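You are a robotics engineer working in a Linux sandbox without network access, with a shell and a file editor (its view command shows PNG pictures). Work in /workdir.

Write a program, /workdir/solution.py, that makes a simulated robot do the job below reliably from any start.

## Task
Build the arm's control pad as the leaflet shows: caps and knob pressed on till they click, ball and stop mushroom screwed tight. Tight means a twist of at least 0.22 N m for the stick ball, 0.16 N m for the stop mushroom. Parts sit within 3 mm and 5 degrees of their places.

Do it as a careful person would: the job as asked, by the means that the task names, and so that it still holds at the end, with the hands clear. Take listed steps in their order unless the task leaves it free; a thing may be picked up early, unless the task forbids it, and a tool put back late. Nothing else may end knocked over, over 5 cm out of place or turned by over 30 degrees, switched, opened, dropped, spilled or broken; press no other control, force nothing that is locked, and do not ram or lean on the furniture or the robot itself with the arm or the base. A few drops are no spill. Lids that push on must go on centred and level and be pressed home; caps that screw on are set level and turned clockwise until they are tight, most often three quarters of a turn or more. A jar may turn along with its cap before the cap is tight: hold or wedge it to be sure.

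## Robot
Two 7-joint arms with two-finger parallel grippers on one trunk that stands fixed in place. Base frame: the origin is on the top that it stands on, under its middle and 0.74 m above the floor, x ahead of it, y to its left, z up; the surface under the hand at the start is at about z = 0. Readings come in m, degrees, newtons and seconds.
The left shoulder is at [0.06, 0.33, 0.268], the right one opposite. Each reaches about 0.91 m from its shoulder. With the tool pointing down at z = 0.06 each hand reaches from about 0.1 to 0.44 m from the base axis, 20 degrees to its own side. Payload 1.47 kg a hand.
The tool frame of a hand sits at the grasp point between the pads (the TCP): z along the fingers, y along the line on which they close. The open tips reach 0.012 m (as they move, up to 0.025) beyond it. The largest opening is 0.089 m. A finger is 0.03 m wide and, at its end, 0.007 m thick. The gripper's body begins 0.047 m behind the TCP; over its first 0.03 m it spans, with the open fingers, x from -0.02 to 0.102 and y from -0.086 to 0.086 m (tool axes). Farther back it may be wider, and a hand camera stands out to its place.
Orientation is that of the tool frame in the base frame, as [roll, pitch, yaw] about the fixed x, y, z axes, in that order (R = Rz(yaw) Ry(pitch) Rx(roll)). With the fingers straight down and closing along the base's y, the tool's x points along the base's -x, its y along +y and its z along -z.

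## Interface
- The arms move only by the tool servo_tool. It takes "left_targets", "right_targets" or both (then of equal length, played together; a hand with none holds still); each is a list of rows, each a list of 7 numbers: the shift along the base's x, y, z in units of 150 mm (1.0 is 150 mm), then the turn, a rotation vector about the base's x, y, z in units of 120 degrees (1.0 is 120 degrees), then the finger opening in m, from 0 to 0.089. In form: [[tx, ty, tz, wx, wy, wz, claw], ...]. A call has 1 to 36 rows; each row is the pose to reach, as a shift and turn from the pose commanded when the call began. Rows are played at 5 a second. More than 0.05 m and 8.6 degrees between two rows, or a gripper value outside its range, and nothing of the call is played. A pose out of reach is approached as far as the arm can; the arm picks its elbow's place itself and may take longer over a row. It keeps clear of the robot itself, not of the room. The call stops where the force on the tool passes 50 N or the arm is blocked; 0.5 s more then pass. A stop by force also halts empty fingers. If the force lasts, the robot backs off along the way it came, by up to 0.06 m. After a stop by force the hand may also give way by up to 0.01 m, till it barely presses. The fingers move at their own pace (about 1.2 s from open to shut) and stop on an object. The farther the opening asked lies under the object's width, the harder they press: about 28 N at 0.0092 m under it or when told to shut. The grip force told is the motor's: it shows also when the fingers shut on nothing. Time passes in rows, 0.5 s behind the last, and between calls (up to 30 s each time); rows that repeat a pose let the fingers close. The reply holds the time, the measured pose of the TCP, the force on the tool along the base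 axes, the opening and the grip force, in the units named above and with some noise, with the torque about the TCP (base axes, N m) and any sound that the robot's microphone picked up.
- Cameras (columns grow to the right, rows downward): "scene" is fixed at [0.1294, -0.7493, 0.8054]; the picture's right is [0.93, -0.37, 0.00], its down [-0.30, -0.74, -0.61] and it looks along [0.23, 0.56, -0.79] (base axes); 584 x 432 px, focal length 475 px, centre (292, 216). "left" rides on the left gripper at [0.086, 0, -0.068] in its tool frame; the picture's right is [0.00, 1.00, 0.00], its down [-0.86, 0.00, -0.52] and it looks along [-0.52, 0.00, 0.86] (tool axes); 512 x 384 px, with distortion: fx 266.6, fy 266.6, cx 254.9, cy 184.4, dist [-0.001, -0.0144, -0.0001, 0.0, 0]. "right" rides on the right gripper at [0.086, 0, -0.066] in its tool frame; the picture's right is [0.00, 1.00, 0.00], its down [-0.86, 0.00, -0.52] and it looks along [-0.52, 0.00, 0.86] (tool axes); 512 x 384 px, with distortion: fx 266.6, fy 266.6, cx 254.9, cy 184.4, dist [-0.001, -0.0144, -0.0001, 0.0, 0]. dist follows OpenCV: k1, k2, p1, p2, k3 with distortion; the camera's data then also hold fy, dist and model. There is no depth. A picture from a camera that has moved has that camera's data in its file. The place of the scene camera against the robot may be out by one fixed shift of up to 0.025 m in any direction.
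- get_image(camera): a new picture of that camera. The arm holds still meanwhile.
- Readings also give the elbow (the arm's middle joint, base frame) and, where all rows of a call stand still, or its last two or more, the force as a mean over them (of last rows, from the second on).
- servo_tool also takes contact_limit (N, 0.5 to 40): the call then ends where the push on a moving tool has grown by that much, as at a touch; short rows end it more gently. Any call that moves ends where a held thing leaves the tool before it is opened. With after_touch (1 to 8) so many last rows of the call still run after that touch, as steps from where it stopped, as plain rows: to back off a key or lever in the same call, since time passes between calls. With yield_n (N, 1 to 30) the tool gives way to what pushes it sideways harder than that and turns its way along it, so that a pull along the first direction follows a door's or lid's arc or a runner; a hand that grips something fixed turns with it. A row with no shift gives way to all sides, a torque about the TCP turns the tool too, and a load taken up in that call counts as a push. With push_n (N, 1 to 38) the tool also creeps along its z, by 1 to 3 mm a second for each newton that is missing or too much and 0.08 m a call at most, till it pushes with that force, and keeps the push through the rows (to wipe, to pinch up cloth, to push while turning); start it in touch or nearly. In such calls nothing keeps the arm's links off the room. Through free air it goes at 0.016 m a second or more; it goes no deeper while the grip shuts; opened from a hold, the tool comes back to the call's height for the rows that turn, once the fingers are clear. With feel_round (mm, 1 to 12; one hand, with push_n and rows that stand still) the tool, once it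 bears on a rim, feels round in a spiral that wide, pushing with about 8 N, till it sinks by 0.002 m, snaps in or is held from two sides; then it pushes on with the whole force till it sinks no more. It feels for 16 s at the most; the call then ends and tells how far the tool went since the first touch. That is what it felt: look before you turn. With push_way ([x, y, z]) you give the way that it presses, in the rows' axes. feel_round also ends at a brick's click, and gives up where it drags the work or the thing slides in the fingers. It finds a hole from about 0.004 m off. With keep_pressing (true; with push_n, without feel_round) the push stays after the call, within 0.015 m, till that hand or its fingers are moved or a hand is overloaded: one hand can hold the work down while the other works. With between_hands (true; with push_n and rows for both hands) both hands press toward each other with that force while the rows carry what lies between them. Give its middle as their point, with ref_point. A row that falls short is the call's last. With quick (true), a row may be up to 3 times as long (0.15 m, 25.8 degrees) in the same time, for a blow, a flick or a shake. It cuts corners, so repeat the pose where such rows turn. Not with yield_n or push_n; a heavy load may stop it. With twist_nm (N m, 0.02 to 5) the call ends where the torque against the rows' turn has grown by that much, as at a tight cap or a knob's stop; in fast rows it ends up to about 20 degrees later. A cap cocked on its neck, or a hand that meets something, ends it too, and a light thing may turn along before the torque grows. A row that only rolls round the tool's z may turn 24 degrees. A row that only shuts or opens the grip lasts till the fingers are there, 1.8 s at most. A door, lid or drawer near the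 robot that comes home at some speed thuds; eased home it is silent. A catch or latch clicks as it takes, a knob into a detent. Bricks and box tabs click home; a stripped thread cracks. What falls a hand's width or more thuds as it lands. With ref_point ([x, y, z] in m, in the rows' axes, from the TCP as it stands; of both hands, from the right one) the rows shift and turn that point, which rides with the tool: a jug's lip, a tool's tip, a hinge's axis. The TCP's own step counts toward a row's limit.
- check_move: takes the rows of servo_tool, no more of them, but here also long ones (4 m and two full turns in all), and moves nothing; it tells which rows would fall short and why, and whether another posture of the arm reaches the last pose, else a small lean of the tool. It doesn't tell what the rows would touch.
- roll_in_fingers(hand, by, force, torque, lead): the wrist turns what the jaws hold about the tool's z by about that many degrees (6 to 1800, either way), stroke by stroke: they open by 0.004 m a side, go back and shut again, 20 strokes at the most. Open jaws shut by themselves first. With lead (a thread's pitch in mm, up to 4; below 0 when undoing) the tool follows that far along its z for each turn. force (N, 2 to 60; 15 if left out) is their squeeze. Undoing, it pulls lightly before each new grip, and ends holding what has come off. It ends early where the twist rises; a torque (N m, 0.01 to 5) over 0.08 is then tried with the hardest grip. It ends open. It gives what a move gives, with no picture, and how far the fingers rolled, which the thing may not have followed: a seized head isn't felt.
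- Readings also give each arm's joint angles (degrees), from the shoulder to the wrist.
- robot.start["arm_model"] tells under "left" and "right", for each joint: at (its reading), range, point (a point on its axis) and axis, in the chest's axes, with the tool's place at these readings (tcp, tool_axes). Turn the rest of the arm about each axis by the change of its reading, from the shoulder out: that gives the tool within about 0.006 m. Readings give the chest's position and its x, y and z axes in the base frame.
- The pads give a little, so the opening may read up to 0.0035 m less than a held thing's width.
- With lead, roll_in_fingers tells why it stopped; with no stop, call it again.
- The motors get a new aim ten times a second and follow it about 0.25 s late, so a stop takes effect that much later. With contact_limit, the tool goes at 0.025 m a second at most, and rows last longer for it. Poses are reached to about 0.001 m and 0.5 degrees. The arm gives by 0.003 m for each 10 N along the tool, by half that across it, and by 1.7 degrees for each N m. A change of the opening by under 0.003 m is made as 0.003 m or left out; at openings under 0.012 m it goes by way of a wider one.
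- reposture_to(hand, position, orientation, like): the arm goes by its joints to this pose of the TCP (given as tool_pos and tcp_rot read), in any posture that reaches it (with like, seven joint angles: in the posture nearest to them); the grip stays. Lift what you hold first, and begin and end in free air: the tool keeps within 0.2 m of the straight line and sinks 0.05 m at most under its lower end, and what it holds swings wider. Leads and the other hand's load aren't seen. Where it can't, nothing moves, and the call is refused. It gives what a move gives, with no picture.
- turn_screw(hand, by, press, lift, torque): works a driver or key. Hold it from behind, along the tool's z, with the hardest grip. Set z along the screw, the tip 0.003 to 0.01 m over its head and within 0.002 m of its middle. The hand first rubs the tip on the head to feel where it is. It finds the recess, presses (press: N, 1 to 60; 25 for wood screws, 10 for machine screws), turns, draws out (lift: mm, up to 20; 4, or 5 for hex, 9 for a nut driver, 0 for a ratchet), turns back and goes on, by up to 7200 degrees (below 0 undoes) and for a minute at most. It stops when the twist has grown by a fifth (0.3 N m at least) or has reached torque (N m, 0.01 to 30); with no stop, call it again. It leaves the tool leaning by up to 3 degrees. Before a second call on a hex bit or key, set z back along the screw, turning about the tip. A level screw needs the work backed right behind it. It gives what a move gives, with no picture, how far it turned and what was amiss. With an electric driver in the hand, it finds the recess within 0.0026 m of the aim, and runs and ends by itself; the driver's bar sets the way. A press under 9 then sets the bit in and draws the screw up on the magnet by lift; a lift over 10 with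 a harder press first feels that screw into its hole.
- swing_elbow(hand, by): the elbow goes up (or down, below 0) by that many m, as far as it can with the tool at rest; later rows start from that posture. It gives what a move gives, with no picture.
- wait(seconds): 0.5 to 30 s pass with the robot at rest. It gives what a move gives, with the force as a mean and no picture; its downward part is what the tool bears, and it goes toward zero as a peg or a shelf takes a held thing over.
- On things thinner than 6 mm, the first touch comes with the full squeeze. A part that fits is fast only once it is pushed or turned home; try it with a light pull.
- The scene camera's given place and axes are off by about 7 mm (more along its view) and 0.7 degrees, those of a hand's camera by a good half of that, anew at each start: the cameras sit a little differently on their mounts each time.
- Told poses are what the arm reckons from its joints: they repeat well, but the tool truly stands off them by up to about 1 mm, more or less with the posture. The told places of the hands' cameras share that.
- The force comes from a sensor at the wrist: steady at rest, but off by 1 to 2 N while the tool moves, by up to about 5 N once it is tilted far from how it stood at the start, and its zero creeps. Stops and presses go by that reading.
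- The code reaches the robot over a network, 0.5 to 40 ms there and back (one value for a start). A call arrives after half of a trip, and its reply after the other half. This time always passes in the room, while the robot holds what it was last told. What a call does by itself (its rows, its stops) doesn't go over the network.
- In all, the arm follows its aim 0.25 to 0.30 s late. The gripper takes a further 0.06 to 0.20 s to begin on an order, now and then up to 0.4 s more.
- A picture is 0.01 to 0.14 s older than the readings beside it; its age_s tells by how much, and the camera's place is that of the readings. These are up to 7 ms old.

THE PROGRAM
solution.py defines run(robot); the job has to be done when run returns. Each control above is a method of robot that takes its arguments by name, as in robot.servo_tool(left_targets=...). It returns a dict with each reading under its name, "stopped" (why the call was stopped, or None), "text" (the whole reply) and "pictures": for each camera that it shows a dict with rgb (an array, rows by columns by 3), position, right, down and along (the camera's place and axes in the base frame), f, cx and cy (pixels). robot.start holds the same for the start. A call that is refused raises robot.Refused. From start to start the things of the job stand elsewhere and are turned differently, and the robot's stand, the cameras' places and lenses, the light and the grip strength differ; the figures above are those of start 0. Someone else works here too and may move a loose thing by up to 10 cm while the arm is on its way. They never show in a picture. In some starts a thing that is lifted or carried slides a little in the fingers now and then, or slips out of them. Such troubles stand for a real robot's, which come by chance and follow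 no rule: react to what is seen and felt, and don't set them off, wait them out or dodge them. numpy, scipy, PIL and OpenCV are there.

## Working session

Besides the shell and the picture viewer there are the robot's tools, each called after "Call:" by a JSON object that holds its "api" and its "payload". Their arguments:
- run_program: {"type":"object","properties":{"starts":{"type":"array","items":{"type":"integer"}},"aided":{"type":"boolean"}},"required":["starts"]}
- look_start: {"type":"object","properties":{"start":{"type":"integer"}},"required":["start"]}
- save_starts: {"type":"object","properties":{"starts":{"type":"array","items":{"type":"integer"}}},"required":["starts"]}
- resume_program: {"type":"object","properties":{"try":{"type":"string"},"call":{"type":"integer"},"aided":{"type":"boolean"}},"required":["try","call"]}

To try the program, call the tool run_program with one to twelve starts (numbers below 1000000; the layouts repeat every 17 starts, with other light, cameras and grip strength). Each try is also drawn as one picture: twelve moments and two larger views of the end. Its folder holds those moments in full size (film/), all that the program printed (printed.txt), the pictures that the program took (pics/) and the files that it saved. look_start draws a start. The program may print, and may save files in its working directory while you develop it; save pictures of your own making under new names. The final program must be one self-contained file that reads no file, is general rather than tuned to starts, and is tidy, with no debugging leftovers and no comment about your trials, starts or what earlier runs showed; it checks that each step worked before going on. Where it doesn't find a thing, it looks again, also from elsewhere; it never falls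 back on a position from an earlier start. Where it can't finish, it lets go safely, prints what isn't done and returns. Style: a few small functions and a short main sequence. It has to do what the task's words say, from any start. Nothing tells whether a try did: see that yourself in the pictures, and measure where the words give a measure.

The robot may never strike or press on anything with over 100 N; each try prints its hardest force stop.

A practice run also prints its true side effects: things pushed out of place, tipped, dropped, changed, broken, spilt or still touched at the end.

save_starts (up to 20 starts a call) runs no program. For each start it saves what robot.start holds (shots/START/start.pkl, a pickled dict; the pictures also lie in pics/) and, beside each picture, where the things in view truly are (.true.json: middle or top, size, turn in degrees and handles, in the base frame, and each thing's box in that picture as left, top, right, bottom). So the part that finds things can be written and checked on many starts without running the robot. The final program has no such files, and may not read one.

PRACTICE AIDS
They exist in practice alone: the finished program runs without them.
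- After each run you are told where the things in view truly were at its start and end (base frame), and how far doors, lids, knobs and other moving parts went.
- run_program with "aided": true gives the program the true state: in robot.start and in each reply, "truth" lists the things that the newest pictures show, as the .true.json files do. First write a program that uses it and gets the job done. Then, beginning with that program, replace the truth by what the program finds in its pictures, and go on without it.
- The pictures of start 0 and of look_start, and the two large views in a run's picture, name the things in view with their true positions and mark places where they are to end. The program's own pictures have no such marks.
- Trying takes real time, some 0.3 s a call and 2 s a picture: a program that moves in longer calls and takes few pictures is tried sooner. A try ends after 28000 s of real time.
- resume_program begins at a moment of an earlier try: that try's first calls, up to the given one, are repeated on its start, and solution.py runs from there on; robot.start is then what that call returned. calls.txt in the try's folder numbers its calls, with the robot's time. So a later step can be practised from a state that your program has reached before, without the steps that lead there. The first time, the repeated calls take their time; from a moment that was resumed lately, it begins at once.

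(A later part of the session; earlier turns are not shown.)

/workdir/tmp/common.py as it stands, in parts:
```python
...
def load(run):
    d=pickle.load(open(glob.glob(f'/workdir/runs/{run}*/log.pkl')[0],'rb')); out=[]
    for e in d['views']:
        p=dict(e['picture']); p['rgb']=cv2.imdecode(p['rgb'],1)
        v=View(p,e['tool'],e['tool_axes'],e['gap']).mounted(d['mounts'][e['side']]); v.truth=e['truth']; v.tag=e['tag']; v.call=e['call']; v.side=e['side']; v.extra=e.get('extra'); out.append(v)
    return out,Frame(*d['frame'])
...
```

```bash
cd /workdir; cat src/j_fallen.py src/k_retrieve.py src/i_place.py
```

```text
# ---------------------------------------------------------------- seeing a part that has fallen

# A part that may lie anyhow: how well it fits the pictures, its middle, its tilt and the bearing in which it is tilted.
Fallen = namedtuple("Fallen", "kind score middle tilt way")
ROUGH_LIES = [(0, 0), (180, 0), *product((50, 130), range(0, 360, 90)), *product([90], range(0, 180, 45))]


def lies(step):
    """Tilts with their bearings, spread evenly by this step."""
    return [(tilt, way) for tilt in range(0, 181, step)
            for way in np.linspace(0, 360, int(360 / step * unit(tilt)[1]) + 1, endpoint=False)]


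@lru_cache(None)
def rims(kind, tilt, way):
    """Circles on a tilted part, from its middle: its underside, its profile, and the mouths of its hole."""
    hole = kind.bore[0][0] if kind.bore else 3.5
    corners = [*kind.corners, (hole, 0), (hole if kind.bore else 0, kind.height)]
    turn = Rotation.from_euler("ZY", [way, tilt], degrees=True).as_matrix()
    return np.array([circle(radius, height - kind.height / 2)[::8] for radius, height in corners]) @ turn.T


def grain(image, noise):
    """For each pixel the direction of the edge there, as the cosine and sine of twice its angle, and its weight."""
    dy, dx = np.gradient(np.atleast_3d(cv2.GaussianBlur(np.float32(image), (0, 0), 0.8)), axis=(0, 1))
    doubled = ((dx + 1j * dy) ** 2).sum(-1)
    doubled /= abs(doubled) + noise ** 2
    return doubled.real, doubled.imag, abs(doubled)


def sketch(kind, circles, far, half):
    """A part's body, edges and hole as seen along z from so far away. All lengths are in pixels."""
    def filled(corners):
        image = np.zeros((2 * half + 1, 2 * half + 1), np.uint8)
        return cv2.fillConvexPoly(image, corners, 100 * bool(np.ptp(corners, axis=0).any()), cv2.LINE_AA, 4) / 100

    flat = np.int32(16 * (circles[..., :2] / (1 + circles[..., 2:] / far) + half))
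    end, hole, far_hole = map(filled, flat[[0, -2, -1] if circles[0, :, 2].mean() < 0 else [-3, -1, -2]])
    solid = filled(cv2.convexHull(flat.reshape(-1, 2))) * (1 - hole * (far_hole if kind in (RING, COLLAR) else 1))
    return np.float32([solid, *grain(solid * (1 + 0.3 * (end - hole)), 0.1), hole])


def mirroring(view):
    """The pixels that may show the sleeve on the console: it mirrors the room, and so looks a little warmer."""
    rgb, around = cv2.GaussianBlur(view.rgb, (0, 0), 1), np.float32(cv2.medianBlur(np.uint8(view.rgb), 51))
    change = warmth(rgb) - warmth(around)
    return (0.02 < change) & (change < 0.15) & (rgb[..., 1] > 0.5 * around[..., 1])


def evidence(view, bench, kind, but):
    """For each pixel whether its colour speaks for a stray part of this kind or against it, and whether it counts.
    Things known to stand there don't count, but for the one at a place."""
    table = hidden_table(view, bench) < 0.5
    colours = sort_colours(view, table | (table.mean() < 0.005), COLOURS)
    own, plain = having(colours, alike(kind)) & (kind is not SLEEVE), having(colours, [WOOD, GREY])
    signs = 0.5 * (mirroring(view) & ~table) if kind is SLEEVE else np.select([own, plain], [1, -1], -0.3)
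    known = bench.fittings() | bench.loose(but)
    like, unlike = (cover(view, *(pillar(*shape) for shape in known if (known[shape] in alike(kind)) == same))
                    for same in (True, False))
    counts = np.maximum(1 - unlike, cv2.dilate(np.float32(own), np.ones((7, 7)))) * (1 - like)
    counts *= 1 - hidden_room(view, bench)
    return np.float32(np.dstack([signs * counts, counts]))


def rewards(view, signs, kind, pixels, step):
    """What a sketch's body, edges and hole gain at these pixels, which lie a step apart on the part."""
    (colour, counts), rgb = view.sample(pixels, signs).transpose(2, 0, 1), view.sample(pixels)
    grey = rgb.mean(-1)
    dark = np.clip(1 - (grey + 5) / (cv2.medianBlur(np.uint8(grey), int(16 / step) | 1) + 5.0), -0.1, 0.5) - 0.12
    cos, sin, _ = grain(1.6 * rgb - grey[..., None], step * np.median(view.rgb[::8, ::8]) / 18)
    edge = counts * step / (14 * kind.radius)
    return np.float32([colour * step ** 2 / (np.pi * kind.radius ** 2), cos * edge, sin * edge, -0.25 * edge,
                       dark * counts * step ** 2 / 38 * (not kind.bore or 0.5 * (kind is SLEEVE))])


def agreement(view, signs, kind, middles, shapes, step):
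    """How well each of the shapes, put at each of the middles, fits a view."""
    centre = middles.mean(0)
    far = np.linalg.norm(centre - view.origin) / step
    axes = Rotation.align_vectors([centre - view.origin], [UP])[0].as_matrix()
    local = (middles - centre) @ axes / step
    shifts = np.int32(np.round(local[:, :2] / (1 + local[:, 2:] / far)))
    half, slack = int((np.hypot(kind.radius, kind.height / 2) + 2) / step), abs(shifts).max()
    layers = rewards(view, signs, kind, view.project(centre + grid([half + slack] * 2, 1) * step @ axes.T), step)
    sketches = np.array([sketch(kind, shape @ axes / step, far, half) for shape in shapes])
    fits = np.tensordot(sliding_window_view(layers, sketches.shape[1:])[0], sketches, ([2, 3, 4], [1, 2, 3]))
    return fits[shifts[:, 1] + slack, shifts[:, 0] + slack]


def match(sights, bench, kind, centre, reach, options, step):
    """The place within reach of the centre, and the lie, that fit all views best and rest on what is below."""
    middles = centre + list(product(*(np.arange(-each, each + 0.01, 1.5 * step) for each in reach)))
    shapes = np.array([rims(kind, *lie) for lie in options])
    scores = np.mean([agreement(view, signs, kind, middles, shapes, step) for view, signs in sights], axis=0)
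    aloft = (middles[:, 2] - bench.floor(middles))[:, None] + shapes[..., 2].min((1, 2))
    scores -= np.interp(aloft, [-6, -0.5, 0.5, 3], [0.5, 0, 0, 0.03])
    place, lie = np.unravel_index(scores.argmax(), scores.shape)
    return Fallen(kind, scores[place, lie], middles[place], *options[lie])


def scan(views, bench, kind, spot):
    """The middles of the best matches for a stray part on the table and on the console round a spot."""
    sights, middles = [(view, evidence(view, bench, kind, None)) for view in views], []
    found = [match(sights, bench, kind, tile + (floor + 19) * UP, (24, 24, 12), ROUGH_LIES, 1.5)
             for tile in spot + grid((120, 120), 48.0).reshape(-1, 3)
             for floor in set(bench.floor(tile + grid((24, 24), 24.0)).flat)]
    for fallen in sorted(found, key=lambda fallen: -fallen.score):
        if fallen.score > 0.05 and all(np.linalg.norm(fallen.middle - middle) > 25 for middle in middles):
            middles.append(fallen.middle)
    return middles[:3]


def fit_closely(views, bench, kind, guess):
    sights = [(view, evidence(view, bench, kind, guess[:2])) for view in views]
    rough = match(sights, bench, kind, guess, (11, 11, 11), lies(30), 1.2)
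    return match(sights, bench, kind, rough.middle, (4, 4, 5), lies(15), 0.7)


# ---------------------------------------------------------------- standing a fallen part up

def look_round(main, bench, kind, target, height, leans=(0,)):
    """Views of a point from four sides, and the parts in the colour of a missing one that seem to stand there.
    The bench takes in no new part of that kind, for it may be upside down or on its side."""
    arm = min((main, main.other), key=lambda arm: max(np.linalg.norm(target[:2] - arm.base), 640))
    known = [part for part in bench.parts if part.kind is kind]
    views = [view for lean, roll in product(leans, (45, 135, 225, 315))
             if (view := look_at(arm, bench, target, [(height + more - lean / 2, roll, lean) for more in (0, 85)]))]
    seen = distinct(part for view in views for part in see_parts(view, bench) if part.kind.colour in alike(kind))
    bench.parts = known + [part for part in bench.parts if part.kind is not kind]
    return views, [part for part in seen if all(np.linalg.norm(part.place - other.place) > 12 for other in known)]


def guesses(main, bench, kind, place):
    """Points at which a stray part may lie, looked for further and further from a place."""
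    spots = [*place, 0] + grid((780, 780), 260.0).reshape(-1, 3)
    for spot in sorted(spots, key=lambda spot: np.linalg.norm(spot[:2] - place)):
        if (abs(bench.frame.from_base(spot)[:2]) < (560, 400)).all():
            views, seen = look_round(main, bench, kind, spot, 220)
            yield from (np.r_[part.place, 12] for part in seen if part.kind is kind)
            yield from scan(views, bench, kind, spot) if len(views) > 1 else ()
            yield from (np.r_[part.place, 12] for part in seen if part.kind is not kind)


def find_stray(main, bench, kind, place):
    """A part of this kind that has to be stood on the table, or None if all stand there or none is found."""
    for guess in guesses(main, bench, kind, place):
        views, seen = look_round(main, bench, kind, guess, max(135, guess[2] + 90), (0, 40) if kind is BALL else (0,))
        rivals = {kind, *(part.kind for part in bench.parts if np.linalg.norm(part.place - guess[:2]) < 12)}
        fits = [fit_closely(views, bench, rival, guess) for rival in rivals if len(views) > 1]
        fallen = max(fits, key=lambda fit: fit.score, default=None)
        if fallen and fallen.kind is kind and fallen.score > (0.45 if kind is SLEEVE else 0.55):
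            bench.forget(Part(kind, fallen.middle[:2], 0))
            seen = [part for part in seen if part.kind is kind and np.linalg.norm(part.place - fallen.middle[:2]) < 4]
            if not seen or 20 < fallen.tilt < (160 if kind.bore else 200):
                return fallen
            bench.parts += seen
            if not bench.misses(kind) or np.linalg.norm(seen[0].place - place) < 25:
                return None
    bench.lost.append(kind)
    return None


def stray_hold(fallen, heading, lean):
    """A merit for gripping a stray part with the tool turned so, the part's width there and the lean at which it is
    then upright. Gripped across its axis it can be turned up; by its ends, or a ball anyhow, it can only be moved."""
    along, across = unit(fallen.tilt)[1] * unit(fallen.way - heading)
    if abs(across) > 0.95 and fallen.kind is not BALL:
        return -150, fallen.kind.height, lean
    turn = 180 if fallen.kind.bore else 360
    upright = (bearing([unit(fallen.tilt)[0], along]) + lean + 10 + turn / 2) % turn - 10 - turn / 2
    merit = -100 * abs(across) ** 1.5 if abs(across) < 0.3 or fallen.kind is BALL else -np.inf
    return merit, 2 * fallen.kind.radius, upright


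def stray_holds(bench, fallen):
    """Grips on a stray part, each with a merit, the part's middle in the tool's axes and the hold that it gives.
    The best let the hand set the part down upright, and without a drop, by leaning the other way."""
    kind = fallen.kind
    headings = [*fallen.way + np.arange(0, 360, 15), *bench.frame.yaw + np.arange(0, 360, 90)]
    for heading, lean in product(headings, (-55, -45, -30, -15, 0, 15, 25, 35)):
        worth, width, upright = stray_hold(fallen, heading, lean)
        for shift, depth in product((0, 7, -7, 11, -11), (9, 6, 3, 3 * (kind is BALL))) if worth > -np.inf else ():
            middle = np.array([shift, 0, tip_reach(width) - depth])
            held = Held(kind, middle + kind.height / 2 * np.insert(unit(upright)[::-1], 1, 0), upright, width)
            last = last_leans(held)[0]
            drop = max(0, -np.subtract(*undersides(held, last))) * (kind is not DISC)
            merit = (worth + 3 * min(depth, 6) - max(abs(upright - last), 10) - 1.5 * drop
                     - 0.1 * (abs(lean) + abs(last) + shift ** 2))
            yield from ((merit + spare / 2, Grip(heading, lean, shift, spare), middle, held) for spare in (16, 8))


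def stray_grips(arm, bench, fallen):
    """The best grips on a stray part that leave room for the hand: each with its pose and the hold that it gives."""
    holds, given = sorted(stray_holds(bench, fallen), key=lambda hold: -hold[0]), []
    place = Part(fallen.kind, fallen.middle[:2], 0)
    for _, grip, middle, held in holds:
        point = fallen.middle - Pose(0, 0, 0, *grip[:2]).cartesian(0)[1] @ middle
        pose = arm.pose_at(point, (grip.roll - bearing(point[:2] - arm.base)) % 360, grip.lean)
        if 25 < pose.roll < 335 and grip[:2] not in given and not bench.was_blocked(place, grip):
            path = [pose.cartesian(arm.base, back) for back in range(0, 41, 10)]
            points = np.vstack([swept(path, held.gap + spare) for spare in (0, grip.spare)])
            if min(points[:, 2].min(), hand_room(bench, points, place.place, bench.fittings())) > 1.2:
                given.append(grip[:2])
                yield grip, pose, held


def take_stray(main, bench, fallen):
    """Tries to take a stray part. Gives the arm that holds it, or None."""
    for arm in (main, main.other):
        if np.linalg.norm(fallen.middle[:2] - arm.base) > 800:
            continue
        for grip, pose, held in islice(stray_grips(arm, bench, fallen), 40):
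            park(arm.other, bench)
            if approach(arm, bench, pose):
                bench.blocked.append((fallen.middle[:2], grip))
                arm.grip(held.gap + grip.spare)
                arm.move(*pose.cartesian(arm.base), step=4, contact_limit=4)
                if arm.at[2] < pose.height + 3:
                    narrowest = min(held.kind.width, held.gap)
                    arm.grip(narrowest - 15)
                    arm.held = held._replace(gap=arm.gap)
                    if narrowest - 3.5 < arm.gap < held.gap + 3.5 and comes_free(arm):
                        return arm
                    let_go(arm, grip.spare)
                return lift(arm)
    raise Hopeless(f"the {fallen.kind.name} lies where no hand gets at it")


def retrieve(main, bench):
    """Finds a part that may have fallen, and turns it till it stands upright on the table."""
    for _ in range(12):
        if not (bench.stray and bench.misses(bench.stray[0]) and (fallen := find_stray(main, bench, *bench.stray))):
            bench.stray = None
            return
        bench.stray = fallen.kind, fallen.middle[:2]
        if arm := take_stray(main, bench, fallen):
            bench.stray = set_down(arm, bench)
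    raise Hopeless(f"the {fallen.kind.name} cannot be stood upright")


# ---------------------------------------------------------------- fitting a part

def go_over(arm, bench, post):
    """Takes the hand over a post, with the camera toward the labels, and finds the console anew."""
    for _ in range(3):
        point = bench.post(post, TRAVEL)
        heading = bench.frame.yaw + (0 if POSTS[post][0] >= 0 else 180)
        rolls = [(heading + turn - bearing(point[:2] - arm.base)) % 360 for turn in (0, 180)]
        goals = [arm.pose_at(point, roll) for roll in rolls if 20 < roll < 340]
        if not any(travel(arm, bench, goal, goal._replace(height=62)) for goal in goals):
            break
        view = arm.look()
        bench.frame = locate_console(view, bench.frame) or bench.frame
        if np.linalg.norm(bench.post(post, TRAVEL) - point) < 10:
            return view
    raise Trouble(f"the hand does not get over the {post} post")


def check_hold(arm, view):
    """Measures where the part sits in the fingers, and makes sure that it has not slid."""
    kind, foot, _, gap = arm.held
    due = view.tool + view.tool_axes @ foot
    foot, share = fit_part(view, kind, due, own_fingers(view), 8, (5, 5, 0.01))
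    least, most = (0.2, 3.0) if kind is SLEEVE else (0.55, 1.6)
    if abs(arm.gap - gap) > 1.5 or share < least or np.linalg.norm(foot - due) > most:
        raise Trouble(f"the {kind.name} has moved in the fingers")
    if kind is not SLEEVE:
        arm.held = arm.held._replace(foot=(foot - view.tool) @ view.tool_axes)


def slip_on(arm, bench, post):
    """Lowers the part onto its post till it rests there, with a few newtons and giving way to sideways pushes."""
    kind = arm.held.kind
    for rise in (9, 4, 1.2):
        arm.shift(bench.post(post, kind.rim + rise) - foot_of(arm))
    rest = arm.force
    for _ in range(16 + int(kind.rim - kind.seat) // 2):
        height, push = foot_of(arm)[2], arm.force - rest
        if height < kind.seat + 1:
            return
        if kind.seat + 4 < height < kind.rim - 3 and push[2] < 1:
            arm.shift((kind.seat + 2 - height) * UP, step=1.0, contact_limit=4)
        else:
            arm.shift([*0.2 * push[:2], np.clip((push[2] - 5) / 2.4, -1.5, 0.5)])
    raise Trouble(f"the {kind.name} does not go onto the {post} post")


def clicks(arm, force):
    """Pushes down with this force and eases off. Tells whether a click has been heard."""
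    arm.hold(8, push_n=force)
    arm.shift(force / 2.4 * UP)
    arm.sync()
    return arm.clicked


def press(arm, kind):
    """Pushes the part home till it clicks: in the grip, and if that is too little, with the shut fingertips."""
    clicks(arm, 12)
    let_go(arm, 10)
    if not arm.clicked:
        arm.move(np.r_[arm.aim[:2], kind.seat + kind.height + tip_reach(0) + 4])
        arm.grip(0)
        arm.shift(-10 * UP, step=1.0, contact_limit=3)
    return arm.clicked or any(clicks(arm, force) for force in (20, 25, 30))


def screw(arm):
    """Turns the part down its thread and tightens it. Tells whether it went in and bears the twist asked for."""
    kind, (pitch, tight) = arm.held.kind, THREADS[arm.held.kind]
    arm.held, arm.opening, height = None, kind.width + 12, arm.at[2]
    for _ in range(4):
        arm.note(arm.robot.roll_in_fingers(hand=arm.side, by=1800, force=15, torque=0.12, lead=pitch))
        arm.sync()
        if arm.at[2] > height + 2 or arm.gap < kind.width:
            break
        if "twist" in (arm.stopped or "") and twist(arm, kind, 1.45 * tight) > 1.1 * tight:
            return arm.rolled > 540
    return False


def twist(arm, kind, enough):
    """Turns on in small steps with the hardest grip. Gives the twist that the wrist felt at least twice."""
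    arm.move(*arm.pose()._replace(roll=190, lean=0).cartesian(arm.base))
    rest, felt = arm.torque[2], [0, 0]
    arm.grip(kind.width - 15)
    while len(felt) < 20 and sorted(felt)[-2] < enough:
        arm.move(arm.aim, turn_z(-4) @ arm.aim_axes, twist_nm=5)
        felt.append(arm.torque[2] - rest)
    arm.grip(kind.width + 12)
    return sorted(felt)[-2]


def fasten(arm):
    """Leaves the part fast on its post and lifts the hand. Tells whether the part clicked or got tight as it should."""
    kind, fast = arm.held.kind, True
    if kind in THREADS:
        fast = screw(arm)
    elif kind is KNOB or kind in CAPS.values():
        fast = press(arm, kind)
    else:
        let_go(arm, 10)
    lift(arm)
    return fast


def sits_on(arm, bench, kind, post):
    """Looks whether the part is on its post. The sleeve shows only as a bright rim before the dark disc."""
    view, due = go_over(arm, bench, post), bench.post(post, kind.home)
    if kind is SLEEVE:
        rim, disc = (np.percentile(view.sample(view.project(due + ring)[None]).mean(-1), 25)
                     for ring in (circle(7, 20.5), circle(16, -10)))
        return rim > 2.5 * disc
    foot, share = fit_part(view, kind, due, own_fingers(view), 6, (5, 5, 0.01))
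    return share > 0.52 and np.linalg.norm(foot - due) < 3.5


def grip_on_post(arm, bench, kind, post):
    """Takes hold again of a part that sits on its post."""
    reach = kind.tips + tip_reach(kind.width)
    arm.grip(kind.width + 10)
    if not arm.move(bench.post(post, kind.seat + reach), step=4, contact_limit=5):
        raise Trouble(f"the fingers did not get down beside the {kind.name}")
    arm.grip(kind.width - 15)
    arm.held = Held(kind, reach * UP, 0, arm.gap)
```

```bash
cd /workdir; cat src/h_pick.py; cat tmp/sub.py; cat dev.py
```

```text
# ---------------------------------------------------------------- taking a part

# A grip: the tool's roll and lean, how far off the fingers' middle the part is, and how much wider than it they open.
Grip = namedtuple("Grip", "roll lean shift spare")
# A part in the fingers: its foot in the tool's axes, the lean at which it is upright, and the opening that it leaves.
Held = namedtuple("Held", "kind foot lean gap")
SLANTS = ((0, 0), (10, 0), (0, 7), (15, 0), (10, 7), (20, 0), (15, 7), (25, 0), (25, -3), (20, 7), (25, 7),
          (30, 0), (30, -5))


def grip_pose(arm, kind, place, grip, rise=0.0):
    """The pose in which the fingers have a standing part between them, or so much higher along the fingers."""
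    heading = unit(bearing(place - arm.base) + grip.roll)
    cos, sin = unit(grip.lean)
    back = tip_reach(kind.width) + rise / cos
    point = np.r_[place - heading * (back * sin + grip.shift), max(kind.tips, 2 + 15 * abs(sin)) + back * cos]
    aside = (bearing(place - arm.base) - bearing(point[:2] - arm.base) + 180) % 360 - 180
    return arm.pose_at(point, grip.roll + aside, grip.lean)


def raised(point, axes):
    """The point at the height of travel from which the hand comes down: along its fingers, unless they lean far."""
    return point + (TRAVEL - point[2]) * (axes[:, 2] / axes[2, 2] if axes[2, 2] < -0.85 else UP)


def approach(arm, bench, pose):
    """Goes to where the hand can come down into this pose, if there is a way, and tells whether there is."""
    point = raised(*pose.cartesian(arm.base))
    aside = (pose.azimuth - bearing(point[:2] - arm.base) + 180) % 360 - 180
    return travel(arm, bench, arm.pose_at(point, pose.roll + aside, pose.lean), pose)


def lift(arm):
    """Takes the hand back up to the height of travel, as far as the arm can."""
    if arm.aim[2] < TRAVEL - 5 and not arm.move(raised(arm.aim, arm.aim_axes)) and arm.stopped:
        raise Trouble(f"the {arm.side} hand was stopped on its way up ({arm.stopped})")


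def hand_room(bench, points, but=None, posts=None):
    return min(bench.clearance(points, but, posts), distance(points, ROBOT_PILLARS), spacing(points, MAST))


def grip_room(arm, bench, kind, place, grip):
    """How far the hand stays from all other things while it takes a part in this way."""
    path = [grip_pose(arm, kind, place, grip, rise).cartesian(arm.base) for rise in (0, 15, 40)]
    return hand_room(bench, np.vstack([swept(path, kind.width + spare) for spare in (0, grip.spare)]), place)


def grips(arm, bench, part):
    """Ways to take a part, the best first. Close to the arm's base or to something tall the fingers have to lean."""
    def in_reach(grip):
        wrist, _ = grip_pose(arm, part.kind, part.place, grip).cartesian(arm.base, back=240)
        return nearest < np.linalg.norm(wrist[:2] - arm.base) < 700 and not bench.was_blocked(part, grip)

    for nearest, (lean, shift) in product((207, 165), SLANTS):
        if (15 + shift) * unit(lean)[1] > part.kind.height - 6.2:
            continue
        options = {Grip(roll, lean * way, shift * way, spare)
                   for roll, way, spare in product(range(30, 331, 10), (1, -1), (22, 16, 10))}
        rooms = {grip: grip_room(arm, bench, part.kind, part.place, grip) for grip in options if in_reach(grip)}
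        merits = {grip: min(free, 20) + 0.6 * grip.spare - 0.03 * abs(grip.roll - 180)
                  for grip, free in rooms.items() if free > 1.5}
        given = []
        for grip in sorted(merits, key=merits.get, reverse=True):
            if len(given) < 3 and all(abs(grip.roll - roll) > 45 for roll in given):
                given.append(grip.roll)
                yield grip


def hover(arm, bench, part):
    """Goes over a part with open fingers. Gives the grip that it is ready for, or None if the arm has none."""
    for grip in grips(arm, bench, part):
        park(arm.other, bench)
        if approach(arm, bench, grip_pose(arm, part.kind, part.place, grip)):
            arm.grip(part.kind.width + grip.spare)
            return grip
    return None


def seen_again(arm, bench, part, grip):
    """The part as the camera shows it now, provided that the grip still suits it."""
    bench.forget(part)
    there = [seen for seen in see_parts(arm.look(), bench, part) if np.linalg.norm(seen.place - part.place) < 10]
    if not there or there[0].kind is not part.kind:
        bench.doubt(part)
        raise Trouble(f"the {part.kind.name} is not where it was seen")
    if grip_room(arm, bench, part.kind, there[0].place, grip) < 1:
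        raise Trouble(f"something is in the way beside the {part.kind.name}")
    return there[0]


def take(arm, bench, part, grip):
    """Grips the part from the hovering pose, notes how it sits in the fingers, and lifts it."""
    kind = part.kind
    for rise, care in ((36, {}), (0, {"step": 4, "contact_limit": 5})):
        part = seen_again(arm, bench, part, grip)
        point, axes = grip_pose(arm, kind, part.place, grip, rise).cartesian(arm.base)
        if not arm.move(point, axes, **care) or np.linalg.norm(arm.at - point) > 3:
            bench.blocked.append((part.place, grip))
            raise Trouble(f"the fingers did not get down beside the {kind.name}")
    arm.grip(kind.width - 15)
    bench.forget(part)
    if abs(arm.gap - kind.width) > 3.5:
        arm.grip(kind.width + grip.spare)
        bench.doubt(part)
        raise Trouble(f"the fingers did not shut on the {kind.name}")
    arm.held = Held(kind, (np.r_[part.place, 0] - arm.at) @ arm.axes * [1, 0, 1], grip.lean, arm.gap)
    lift(arm)


def comes_free(arm):
    """Pulls lightly at the gripped part. Lifts it if it follows, and tells whether it does."""
    start = arm.aim
    if not arm.shift(7 * UP, step=0.6, contact_limit=3.5):
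        arm.move(start)
        return False
    arm.shift(30 * UP, step=3, contact_limit=5)
    lift(arm)
    return True


def let_go(arm, spare):
    kind, arm.held = arm.held.kind, None
    arm.grip(max(kind.width, arm.gap) + spare)


def foot_of(arm):
    return arm.at + arm.axes @ arm.held.foot


def last_leans(held):
    """The leans at which a part may be set down, the most upright first. The dust disc falls back if it is
    let go on its edge, so for it the hand leans further, though the camera then keeps it off the table."""
    limits = (-55, 62 if held.kind is DISC else 35), (-40, 25), (-20, 15)
    return list(dict.fromkeys(min(max(held.lean, least), most) for least, most in limits))


def undersides(held, lean):
    """The heights of the hand's lowest point and of the held part's, from the TCP, at this lean."""
    up, (cos, sin) = -np.insert(unit(lean)[::-1], 1, 0), unit(held.lean - lean)
    part = held.foot @ up + min(height * cos - radius * abs(sin) for radius, height in held.kind.corners)
    points = hand_points(round(held.gap))
    return (points @ up - 8 * (points[:, 2] < -46)).min(), part


def free_spots(arm, bench):
    """Spots with room all round that this arm and the console's arm both reach with ease, the best first."""
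    def cost(spot):
        way = np.linalg.norm(spot[:2] - arm.at[:2]) + np.linalg.norm(spot[:2] - bench.frame[:2])
        unknown = any(np.linalg.norm(spot - other) < 70 for other in bench.unseen)
        return way - 8 * min(bench.clearance(spot), 90) + 400 * unknown

    spots = [spot for spot in bench.spots(55) if spot[0] > 160 and bench.frame.from_base(spot)[1] > -240
             and min(np.linalg.norm(spot[:2] - base) for base in BASES.values()) > 240
             and max(np.linalg.norm(spot[:2] - base) for base in (arm.base, bench.near_base())) < 620]
    return [spot[:2] for spot in sorted(spots, key=cost)]


def looks_bare(arm, bench, spot):
    """Looks whether there is only table round a spot, as far as the hand and what it holds leave it in sight."""
    view, load = arm.look(), np.array(list(product((-35, 35), (-26, 26), (0, 50))))
    table = np.maximum(hidden_table(view, bench), cover(view, arm.at + load @ arm.axes.T)) < 0.5
    if table.mean() < 0.005:
        return True
    things, pixels = table & ~having(sort_colours(view, table, COLOURS), [WOOD]), view.project(grid((36, 36), 2) + spot)
    return np.mean(view.sample(pixels, np.float32(things)) * view.inside(pixels)) < 0.04


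def set_down(arm, bench):
    """Stands the held part on a free spot, as nearly upright as the hand can lean. Gives its kind and place."""
    rolls = arm.pose().roll, 180, 90, 270
    for lean, spot, roll in product(last_leans(arm.held), free_spots(arm, bench)[:30:2], rolls):
        low = arm.pose_at(np.r_[spot, -min(undersides(arm.held, lean))], roll, lean)
        points = swept([low.cartesian(arm.base, back) for back in range(0, 41, 10)], round(arm.gap + 16))
        if hand_room(bench, points) > 12 and approach(arm, bench, low) and looks_bare(arm, bench, [*spot, 6]):
            if arm.move(low.cartesian(arm.base)[0] + 8 * UP, step=4, contact_limit=5):
                arm.shift((-14 if lean < 40 else -8) * UP, step=1.0, contact_limit=2.5)
            if arm.at[2] < low.height + 16:
                kind, place = arm.held.kind, foot_of(arm)[:2]
                let_go(arm, 16)
                lift(arm)
                return kind, place
            lift(arm)
    raise Trouble(f"there is no free spot for the {arm.held.kind.name}")


def take_any(main, bench, parts):
    """Takes the first of the parts for which one of the arms has a grip. Gives that arm."""
    for part, arm in product(parts, (main, main.other)):
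        if grip := hover(arm, bench, part):
            take(arm, bench, part, grip)
            return arm
    bench.forget(parts[0])
    bench.doubt(parts[0])
    raise Trouble(f"the {parts[0].kind.name} is out of reach")


def fetch(main, bench, kind):
    """Takes a part of this kind with the fingers straight down. If need be, the part
    is first brought to a better spot, or its neighbours are."""
    for _ in range(4):
        part = search(main, bench, kind)
        crowd = [other for other in bench.parts if 12 < np.linalg.norm(other.place - part.place) < 80]
        arm = take_any(main, bench, [part, *crowd])
        if arm is main and arm.held.kind is kind and arm.held.lean == 0 and abs(arm.held.foot[0]) < 3.5:
            return
        bench.parts.append(Part(*set_down(arm, bench), 0.5))
    raise Trouble(f"the {kind.name} cannot be taken from straight above")
def sub(f,*pairs):
    f='/workdir/'+f; s=open(f).read()
    for a,b in pairs:
        if isinstance(a,tuple): i=s.index(a[0]); j=s.index(a[1],i) if a[1] else len(s); s=s[:i]+b+s[j:]
        else: assert a in s,(f,a); s=s.replace(a,b)
    open(f,'w').write(s)


# ======== dev wrapper
import pickle as _pk, traceback as _tb, time as _time
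np.set_printoptions(suppress=True, precision=2, linewidth=170)
_run, _look, _note, LOG, STATE, TRACE = run, Arm.look, Arm.note, [], {}, []
TIMES = {}
def _stack(skip=2):
    return "/".join([f.name for f in _tb.extract_stack()[:-skip] if f.name not in ("run", "<module>", "g", "play", "move", "<genexpr>", "do_step", "_lk", "_fp", "_ds", "main", "_run_code", "_run_module_as_main", "mount_part", "slip_on", "hold", "shift", "travel", "route", "swing", "_ds")][-3:])
def T(*a): TRACE.append(" ".join(str(x) for x in a))
def print(*a):
    import builtins; builtins.print(STATE.get("n"), *a); T("PRINT", *a)
class _Spy:
    def __init__(s, robot): s.r = robot; s.n = 0
    def __getattr__(s, k):
        f = getattr(s.r, k)
        if k in ("start", "Refused"): return f
        def g(**kw):
            t0 = _time.time()
            try: r = f(**kw)
            except s.r.Refused as e: T("refused", k, str(e)[:60], np.round(kw.get("like", 0)), np.round(kw.get("position", 0), 3), "from", "" ); s.n += 1; raise
            TIMES[k] = TIMES.get(k, 0) + np.array([1, _time.time() - t0]); s.n += 1; STATE["last"] = r; STATE["n"] = s.n
            if r.get("time_s", 0) > STATE.get("limit", 1750): raise RuntimeError("dev time guard")
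            if k == "check_move":
                if "every row is in reach" not in r["text"]: T(s.n, "?", _stack(1), r["text"].split("(", 1)[-1][:50])
            elif k != "get_image":
                side = kw.get("hand") or ("left" if "left_targets" in kw else "right"); a = STATE.get(side); b = STATE.get("bench")
                R = Rotation.from_euler("xyz", r[side + "_tcp_rot"], degrees=True).as_matrix(); p = np.array(r[side + "_tool_pos"]) * 1000
                if a and a.held: p = p + R @ a.held.foot
                if b and b.frame: p = b.frame.from_base(p)
                heard = [x for x in r["text"].split("\n") if "heard" in x or "leant" in x or "left the" in x]
                T(s.n, f"{r['time_s']:.0f}", side[0], _stack(1), "F" if a and a.held else "T", p.round(1), "f", (np.array(r[side + "_wrist_force"]) @ R * [1, 1, -1]).round(1), "tz", round(r[side + "_ft_torque"][2], 2),
                  "g", round(r[side + "_finger_gap"] * 1000, 1), "tilt", round(np.degrees(np.arccos(min(1, -R[2, 2]))), 1), *[f"{x[:7]}={y}" for x, y in kw.items() if "targets" not in x and x not in ("hand", "position", "orientation", "like")], (r["stopped"] or "").replace(side + " hand", "").replace("the force on the tool changed", "touch").replace("stopped in ", "")[:70], *heard,
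                  " | ".join(x for x in r["text"].split("\n") if not x.startswith(("left_", "right_", "time_s", "chest", "truth", "heard", "stopped")))[:300])
                if k == "reposture_to":
                    dj = np.array(r[side + "_joint angles"]) - kw["like"]; T("      J", np.round(r[side + "_joint angles"]), "off", (np.array(r[side + "_tool_pos"]) - kw["position"]) * 1000)
                    if abs(dj).max() > 25 and not r["stopped"]: print("posture differs", np.round(kw["like"]), dj.round())
                if any(w in r["text"] for w in ("leant", "thud", "crack", "left the tool")): print(">", heard[:1], "at", p.round())
            return r
        return g
def _lk(self):
    v = _look(self); r = STATE["last"]
    p = dict(r["pictures"][self.side]); p["rgb"] = cv2.imencode(".png", p["rgb"])[1]
    LOG.append(dict(picture=p, tool=v.tool, tool_axes=v.tool_axes, gap=v.gap, truth=r.get("truth"), side=self.side, call=STATE["n"], tag=_stack(),
                    extra=dict(frame=tuple(STATE["bench"].frame or ()), step=STATE.get("step"), leaflet=tuple(STATE["bench"].leaflet), held=self.held and (self.held.kind.name, self.held.foot))))
    T(STATE["n"], "LOOK", len(LOG) - 1, LOG[-1]["tag"])
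    return v
Arm.look = _lk
_binit, _ainit, _fit, _step = Bench.__init__, Arm.__init__, fit_part, do_step
def _bi(self, *a):
    _binit(self, *a)
    if "find_console" in _stack(1): STATE["bench"] = self
def _ai(self, *a): _ainit(self, *a); STATE[self.side] = self
def _fp(view, kind, foot, *a):
    out = _fit(view, kind, foot, *a)
    if "judge" not in _stack(1): T("   FIT", _stack(1), kind.name, "shift(tool)", ((out[0] - foot) @ view.tool_axes).round(2), "in tool", ((out[0] - view.tool) @ view.tool_axes).round(2), "share", round(out[1], 2))
    return out
def _ds(arm, bench, kind, post):
    STATE["step"] = (kind.name, post); T("==== STEP", kind.name, post, np.array(bench.frame)); return _step(arm, bench, kind, post)
Bench.__init__, Arm.__init__, fit_part, do_step = _bi, _ai, _fp, _ds
def run(robot):
    t0 = _time.time()
    for side in BASES:
        if side not in robot.start.setdefault("pictures", {}): robot.start["pictures"][side] = robot.get_image(camera=side)["pictures"][side]
    try: _run(_Spy(robot))
    except Exception: print(_tb.format_exc()[-300:])
    _pk.dump(dict(views=LOG, frame=tuple(STATE["bench"].frame or ()), mounts={s: STATE[s].mount for s in BASES if s in STATE}), open("log.pkl", "wb"))
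    open("trace.txt", "w").write("\n".join(TRACE) + "\n")
    print({k: v.round().tolist() for k, v in TIMES.items()}, "cpu", round(_time.process_time()), "pictures", len(LOG), "real", round(_time.time() - t0), "sim", round(STATE["last"].get("time_s", 0)))
def _watch(name):
    f = globals()[name]
    def g(*a):
        r = f(*a)
        T("   RESULT", name, r)
        if not r and name != "sits_on": print("!!", name, "failed", STATE.get("step"))
        return r
    globals()[name] = g
for _n in ("fasten", "sits_on"): _watch(_n)
```

```bash
cd /workdir; cat src/f_parts.py; cat tmp/t62.py; cat tmp/t64.py
```

```text
# ---------------------------------------------------------------- seeing parts

Part = namedtuple("Part", "kind place score")
AROUND = unit(np.arange(0, 360, 2.0)).T
WAYS = AROUND[::3]
WARM = [KNOB.colour, COLLAR.colour, CAPS["DROP"].colour]
# The tops of the pale parts: how bright they look (-1 to 1) at some radii.
PALE_TOPS = {SLEEVE: ((3.5, 6.3, 7, 9), (-1, 1, 1, 0)), CAPS["HOME"]: ((12.5, 15.5), (1, 0))}


def tint(rgb):
    """Red against green, green against blue, and some brightness. Its differences don't depend on the light."""
    return np.log(np.asarray(rgb, np.float32) + 12) @ np.float32([[1, 0, 0.12], [-1, 1, 0.12], [0, -1, 0.12]])


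def cover(view, *bodies):
    """A mask of the pixels taken up by convex bodies, each given by points."""
    mask = np.zeros(view.rgb.shape[:2], np.float32)
    for points in bodies:
        pixels = view.project(points[(points - view.origin) @ view.axes[:, 2] > 15])
        if len(pixels):
            cv2.fillConvexPoly(mask, cv2.convexHull(np.round(pixels).astype(np.int32)), 1)
    return cv2.dilate(mask, np.ones((5, 5)))


def own_fingers(view):
    """A mask of the pixels that the fingers hide."""
    points = finger_points(view.gap)
    return cover(view, *(view.tool + points[points[:, 1] * side > 0] @ view.tool_axes.T for side in (-1, 1)))


def circle(radius, height):
    return np.c_[radius * AROUND, np.full(len(AROUND), height)]


def outline(view, kind, foot):
    """Points of a part, from its foot, that lie on its outline, and the ways out of the part there, in pixels."""
    def extremes(points):
        pixels = view.project(foot + points)
        best = (pixels @ WAYS.T).argmax(0)
        return points[best], pixels[best]

    points, normals = [extremes(np.vstack([circle(*corner) for corner in kind.profile]))[0]], [WAYS]
    if kind.bore:
        ends = [extremes(circle(*corner)) for corner in kind.bore]
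        for (rim, pixels), (_, other) in (ends, ends[::-1]):
            shown = (pixels @ WAYS.T <= (other * WAYS).sum(1)).all(1)
            points.append(rim[shown])
            normals.append(-WAYS[shown])
    return np.vstack(points), np.vstack(normals)


def edges(view, pixels, normals, reach):
    """Steps along each normal, and how sharply the colour changes at each of them. Hue counts more than shade."""
    steps = np.arange(-reach - 2, reach + 2.1, 0.5)
    strip = view.sample(pixels[:, None] + steps[:, None] * normals[:, None])
    change = gaussian_filter1d(1.6 * strip - strip.mean(-1, keepdims=True), 1.5, axis=1, order=1)
    return steps[4:-4], np.linalg.norm(change, axis=-1)[:, 4:-4]


def common_offsets(sharp, normals, reach):
    """The offsets along the normals, and their weights, if the whole outline is shifted onto the sharpest edges."""
    shifts = grid((reach, reach), 0.5)[..., :2].reshape(-1, 2)
    shifts = shifts[np.linalg.norm(shifts, axis=1) <= reach]
    columns = np.round(2 * (shifts @ normals.T + reach)).astype(int)
    return normals @ shifts[np.sqrt(sharp)[np.arange(len(sharp)), columns].sum(1).argmax()], np.ones(len(sharp))


def own_offsets(steps, sharp):
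    """The offset of the sharpest edge along each normal, and how sharp it is."""
    best = sharp[:, 1:-1].argmax(1) + 1
    before, peak, after = (sharp[np.arange(len(sharp)), best + k] for k in (-1, 0, 1))
    fraction = (before - after) / np.minimum(4 * (before - 2 * peak + after), -1e-6)
    return steps[best] + np.clip(fraction, -0.5, 0.5), peak


def fit_part(view, kind, foot, hidden, slack, spread):
    """Fits an upright part's outline to the picture, starting up to slack pixels off. Spread tells how
    freely it may shift along x, y and z. Gives its foot and the share of the outline that was found."""
    def errors(x):
        off = ((view.project(foot + x[:3] + points) - pixels) * normals).sum(1) + x[3] - offsets
        return np.r_[off * weights, x / [*spread, 0.25] * 0.4]

    x, fit = np.zeros(4), None
    for reach in (slack, 2, 2):
        points, normals = outline(view, kind, foot + x[:3])
        pixels = view.project(foot + x[:3] + points)
        shown = view.inside(pixels, 3) & (view.sample(pixels[None], hidden)[0] < 0.5)
        if shown.mean() < 0.25:
            return foot, 0.0
        points, normals, pixels = points[shown], normals[shown], pixels[shown]
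        steps, sharp = edges(view, pixels, normals, reach)
        if fit is None:
            offsets, weights = common_offsets(sharp, normals, reach)
        else:
            offsets, peak = own_offsets(steps, sharp)
            weights = np.minimum(peak / (np.median(peak) + 1e-6), 1)
        fit = least_squares(errors, x, loss="soft_l1", f_scale=0.25, xtol=1e-3)
        x = fit.x
    return foot + x[:3], np.mean((np.abs(fit.fun[:-4]) < 0.6 * weights) & (peak > 2))


def pillar(x, y, radius, height):
    """Points round an upright cylinder, from the table up or, for a tall one, from the console's top."""
    return np.vstack([circle(radius, z) for z in np.linspace(0 if height < TOP else TOP, height, 5)]) + [x, y, 0]


def hidden_room(view, bench):
    """A mask of the fingers, the robot's feet and mast, the leaflet, and all that lies beyond the table."""
    leaflet = bench.leaflet.to_base([(u, 0.73 * z, z) for u in range(-210, 211, 20) for z in range(0, 271, 15)])
    mast = np.vstack([circle(radius, z) + [x, y, 0] for x, y, z, radius in MAST[:-1]])
    beyond = 1 - cover(view, bench.frame.to_base(grid((560, 360), 20.0).reshape(-1, 3)))
    feet = [pillar(*foot) for foot in ROBOT_PILLARS]
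    return np.max([beyond, own_fingers(view), cover(view, leaflet, mast, *feet)], axis=0)


def hidden_table(view, bench):
    """A mask of all that is not the table or a loose part on it."""
    console = np.vstack([bench.frame.to_base(grid(HALF, 5.0).reshape(-1, 3) + [0, 0, z]) for z in (0, TOP)])
    return np.maximum(hidden_room(view, bench), cover(view, console, *(pillar(*post) for post in bench.posts())))


def sort_colours(view, table, colours):
    """For each pixel the nearest of the colours, judged against the table round it."""
    plain = np.where(table[..., None], view.rgb, np.median(view.rgb[table], axis=0)).astype(np.uint8)
    light = cv2.resize(cv2.medianBlur(plain[::4, ::4].copy(), 31), plain.shape[1::-1])
    seen = tint(cv2.GaussianBlur(view.rgb, (0, 0), 0.7) * WOOD / (light + 1.0))
    shades = tint([np.multiply(colour, shade) + glare for colour in colours for shade, glare in looks(colour)])
    return ((shades ** 2).sum(1) - 2 * seen @ shades.T).argmin(-1) // 4


def looks(colour):
    """How much of a colour, and how much white with it, may be seen in shade and in glare."""
    if colour in (WOOD, GREY):
        return (0.62, 0), (0.8, 0), (1, 0), (1.2, 0)
    return ((0.8, 0), (0.9, 0), (1, 0), (1.2, 0)) if min(colour) > 100 else ((0.55, 0), (1, 0), (1.15, -10), (1, 40))


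def on_plane(view, pixel, height):
    """The point on the table under where a pixel's ray crosses this height."""
    bent = np.reshape((pixel - view.centre) / view.focal, (1, 1, 2))
    ray = view.axes @ [*cv2.undistortPoints(bent, np.eye(3), np.array(view.dist, float)).ravel(), 1]
    return (view.origin + ray * (height - view.origin[2]) / min(ray[2], -1e-3)) * [1, 1, 0]


def coloured_patches(view, kind, mask):
    """Where parts of this kind would stand to make the patches of a mask."""
    for contour in cv2.findContours(np.uint8(mask), cv2.RETR_EXTERNAL, cv2.CHAIN_APPROX_SIMPLE)[0]:
        patch = cv2.moments(cv2.convexHull(contour))
        if patch["m00"] > 60:
            foot = on_plane(view, np.array([patch["m10"], patch["m01"]]) / patch["m00"], kind.height / 2)
            rim = view.project(foot + outline(view, kind, foot)[0][:len(WAYS)])
            if 0.5 < patch["m00"] / (cv2.contourArea(np.float32(rim)) + 1) < 1.7:
                yield foot


def pale_tops(view):
    """Where the white cap and the sleeve may stand, each with a score.
    Their sides look like the table, so only their tops tell."""
    points = grid((320, 320), 1.0) + [*view.origin[:2], 20.5]
    pixels, found = view.project(points), {}
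    pale = view.sample(pixels) @ np.float32([-0.3, 0.3, 1])
    for kind, (radii, shades) in PALE_TOPS.items():
        pattern = np.float32(np.interp(np.linalg.norm(grid([radii[-1] + 2] * 2, 1.0), axis=-1), radii, shades))
        score, strength = (cv2.matchTemplate(np.pad(pale, len(pattern) // 2), pattern, method)
                           for method in (cv2.TM_CCOEFF_NORMED, cv2.TM_CCOEFF))
        peaks = (score == cv2.dilate(score, np.ones((17, 17)))) & (score > 0.55)
        peaks &= strength > 8 * pattern.std() * pattern.size
        found[kind] = list(zip(points[peaks] * [1, 1, 0], score[peaks]))
    return found


def judge(view, kind, foot, colours, hidden, pale_score=0):
    """The part that best fits the picture near this foot, with a score for its outline and its colour."""
    def share_of(classes, pixels):
        return view.sample(pixels[None], np.float32(having(colours, classes)))

    scale = view.focal[0] / np.linalg.norm(foot - view.origin)
    foot, share = fit_part(view, kind, foot, hidden, round(scale * (1 if pale_score else 4)) + 1, (20, 20, 0.5))
    middle = np.mean(kind.profile, axis=0)[1]
    place = on_plane(view, view.project(foot + middle * UP), middle)[:2]
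    if kind is SLEEVE:
        alone = share_of([WOOD], view.project(foot + circle(14, kind.height))).mean() > 0.6
        return Part(kind, place, pale_score * alone)
    points, normals = outline(view, kind, foot)
    inner, outer = (share_of(alike(kind), view.project(foot + points) + off * scale * normals) for off in (-2, 4))
    tops = [colour for colour in alike(kind) if (colour == KNOB.colour) == (kind is KNOB)]
    top = share_of(tops, view.project(foot + circle(0.8 * kind.radius, min(kind.height - 2, 20)))).mean()
    score = np.sqrt(share * (pale_score or np.mean(inner * (1 - outer))))
    return Part(kind, place, score if top > (0.8 if pale_score else 0.25) else 0.0)


def having(colours, classes):
    """A mask of the pixels that were sorted into one of these colours."""
    return np.isin(colours, [COLOURS.index(colour) for colour in classes])


def alike(kind):
    """The colours into which a part of this kind may be sorted."""
    return WARM if kind.colour in WARM else [kind.colour]


def see_kind(view, kind, colours, tops, hidden, due):
    """The parts of one kind in a view. One that is due at a place is also seen against the things behind it."""
    spots = tops.get(kind, ((foot, 0) for foot in coloured_patches(view, kind, having(colours, alike(kind)) > hidden)))
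    for foot, pale_score in spots:
        if due and due.kind is kind and np.linalg.norm(foot[:2] - due.place) < 8:
            yield judge(view, kind, foot, colours, own_fingers(view), pale_score)
        elif np.linalg.norm(foot - view.origin) < 480 and in_sight(view, kind, foot, hidden):
            yield judge(view, kind, foot, colours, hidden, pale_score)
    if due and due.kind is kind and kind not in tops:
        yield judge(view, kind, np.r_[due.place, 0], colours, own_fingers(view))


def in_sight(view, kind, foot, hidden):
    pixels = view.project(foot + circle(kind.radius, kind.height))
    return view.inside(pixels, 3).all() and view.sample(pixels[None], hidden).mean() < 0.1


def see_parts(view, bench, due=None):
    """The parts that stand on the table in this view. The bench remembers them, and where the view has looked."""
    hidden = hidden_table(view, bench)
    if hidden.mean() > 0.995:
        return []
    colours, tops = sort_colours(view, hidden < 0.5, COLOURS[:-1]), pale_tops(view)
    kinds = [kind for kind in KINDS if kind in bench.wanted()]
    seen = distinct(part for kind in kinds for part in see_kind(view, kind, colours, tops, hidden, due)
                    if part.score > 0.5 and distance(np.array([[*part.place, -50]]), ROBOT_PILLARS) > 8)
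    fresh = [part._replace(score=part.score * 200 / np.linalg.norm([*part.place, 0] - view.origin)) for part in seen]
    bench.parts = distinct(fresh + [part._replace(score=0.9 * part.score) for part in bench.parts
                                    if part.kind in kinds])
    bench.unseen = [spot for spot in bench.unseen
                    if np.linalg.norm(spot - view.origin) > 380 or not in_sight(view, MUSHROOM, spot, hidden)]
    return seen


def distinct(parts):
    """The best of the parts that would overlap."""
    kept = []
    for part in sorted(parts, key=lambda part: -part.score * (0.6 if part.kind is SLEEVE else 1)):
        if all(np.linalg.norm(part.place - other.place) > 0.9 * (part.kind.radius + other.kind.radius)
               for other in kept):
            kept.append(part)
    return kept
exec(open('/workdir/tmp/drops.py').read())
cv2.setNumThreads(1)
def bench_at(V,call,n):
    v=[v for v in V if v.call>=call][0]; B=Bench(Frame(*v.extra['frame'])); B.leaflet=Frame(*v.extra['leaflet']); B.done=STEPS[:n]; return B
for run,calls,c in (('050_start809',(738,744),[-47,29,44]),('049_start803',(869,875),[18,-13,44]),('049_start803',(878,884),[18,-13,44]),('049_start806',(650,657),[-48,-33,47])):
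    V,f=load(run); B=bench_at(V,calls[0],14); W=[v for v in V if calls[0]<=v.call<=calls[1]]; c=B.frame.to_base(c)
    S=[(v,evidence(v,B,SLEEVE,None)) for v in W]
    r=match(S,B,SLEEVE,c,(6,6,6),ROUGH_LIES,1.5); k=fit_closely(W,B,SLEEVE,c)
    print(run,len(W),'rough',round(r.score,2),r.tilt,'close',round(k.score,2),k.tilt,k.way,(k.middle-c).round(), 'scan',[B.frame.from_base(m).round() for m in scan(W,B,SLEEVE,c*[1,1,0])])
sys_argv=1
import sys; sys.argv.append('x')
exec(open('/workdir/tmp/t63.py').read())
for r in sorted(glob.glob('runs/04[78]*/log.pkl')):
    V,f=load(r.split('/')[1]); G=[v for v in V if v.extra['step'] and v.extra['step'][0]=='sleeve' and 'guesses' in v.tag][:4]; N=[v for v in V if v.extra['step'] and v.extra['step'][0]=='sleeve' and 'find_stray' in v.tag][:4]
    ts=[t for v in G+N for t in v.truth if 'sleeve' in t['name']]
    if G and ts:
        B=Bench(Frame(*G[0].extra['frame'])); B.leaflet=Frame(*G[0].extra['leaflet']); C.append((r[5:17],G,N,B,np.array(ts[0]['centre'])*1000,ts[0]['tilt']))
for n,F,N,B,c,t in C:
    if np.linalg.norm(B.frame.from_base(c)[:2]-POSTS['MOVE'])<6: continue
    S=scan(F,B,SLEEVE,c*[1,1,0]+[20,10,0]); out=[]
    for m in S:
        k=fit_closely(F,B,SLEEVE,m); out.append(f"{'HIT' if np.linalg.norm(k.middle-c)<6 else B.frame.from_base(m).round().astype(int)} {k.score:.2f}")
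    k=fit_closely(N or F,B,SLEEVE,c+[3,-3,2])
    print(n,t,'close',round(k.score,2),k.tilt,'e',np.linalg.norm(k.middle-c).round(1),'|',out,flush=True)
```

```bash
cd /workdir; ls shots | head -50; cat > tmp/t70.py <<'E'
import glob,json,numpy as np,cv2
ims=[]
for s in range(17):
    f=glob.glob(f'shots/{s}/pics/*scene.png')
    if not f: continue
    im=cv2.imread(f[0]); t=json.load(open(f[0].replace('.png','.true.json')))
    t=t if isinstance(t,list) else t.get('things',t)
    c=[x for x in t if 'console' in x['name'] or 'pad' in x['name']]
    im=cv2.resize(im,(390,288)); cv2.putText(im,f"{s} {c[0].get('turn',c[0].get('yaw')) if c else ''}",(5,20),0,0.6,(0,0,255),2); ims.append(im)
while len(ims)%4: ims.append(ims[0]*0)
cv2.imwrite('tmp/a.png',np.vstack([np.hstack(ims[i:i+4]) for i in range(0,len(ims),4)]))
E
python3 tmp/t70.py
```

```text
0
1
10
11
12
13
14
15
16
17
18
19
2
20
21
22
23
24
25
26
27
28
29
3
30
31
32
33
34
35
36
4
5
6
7
8
9
```

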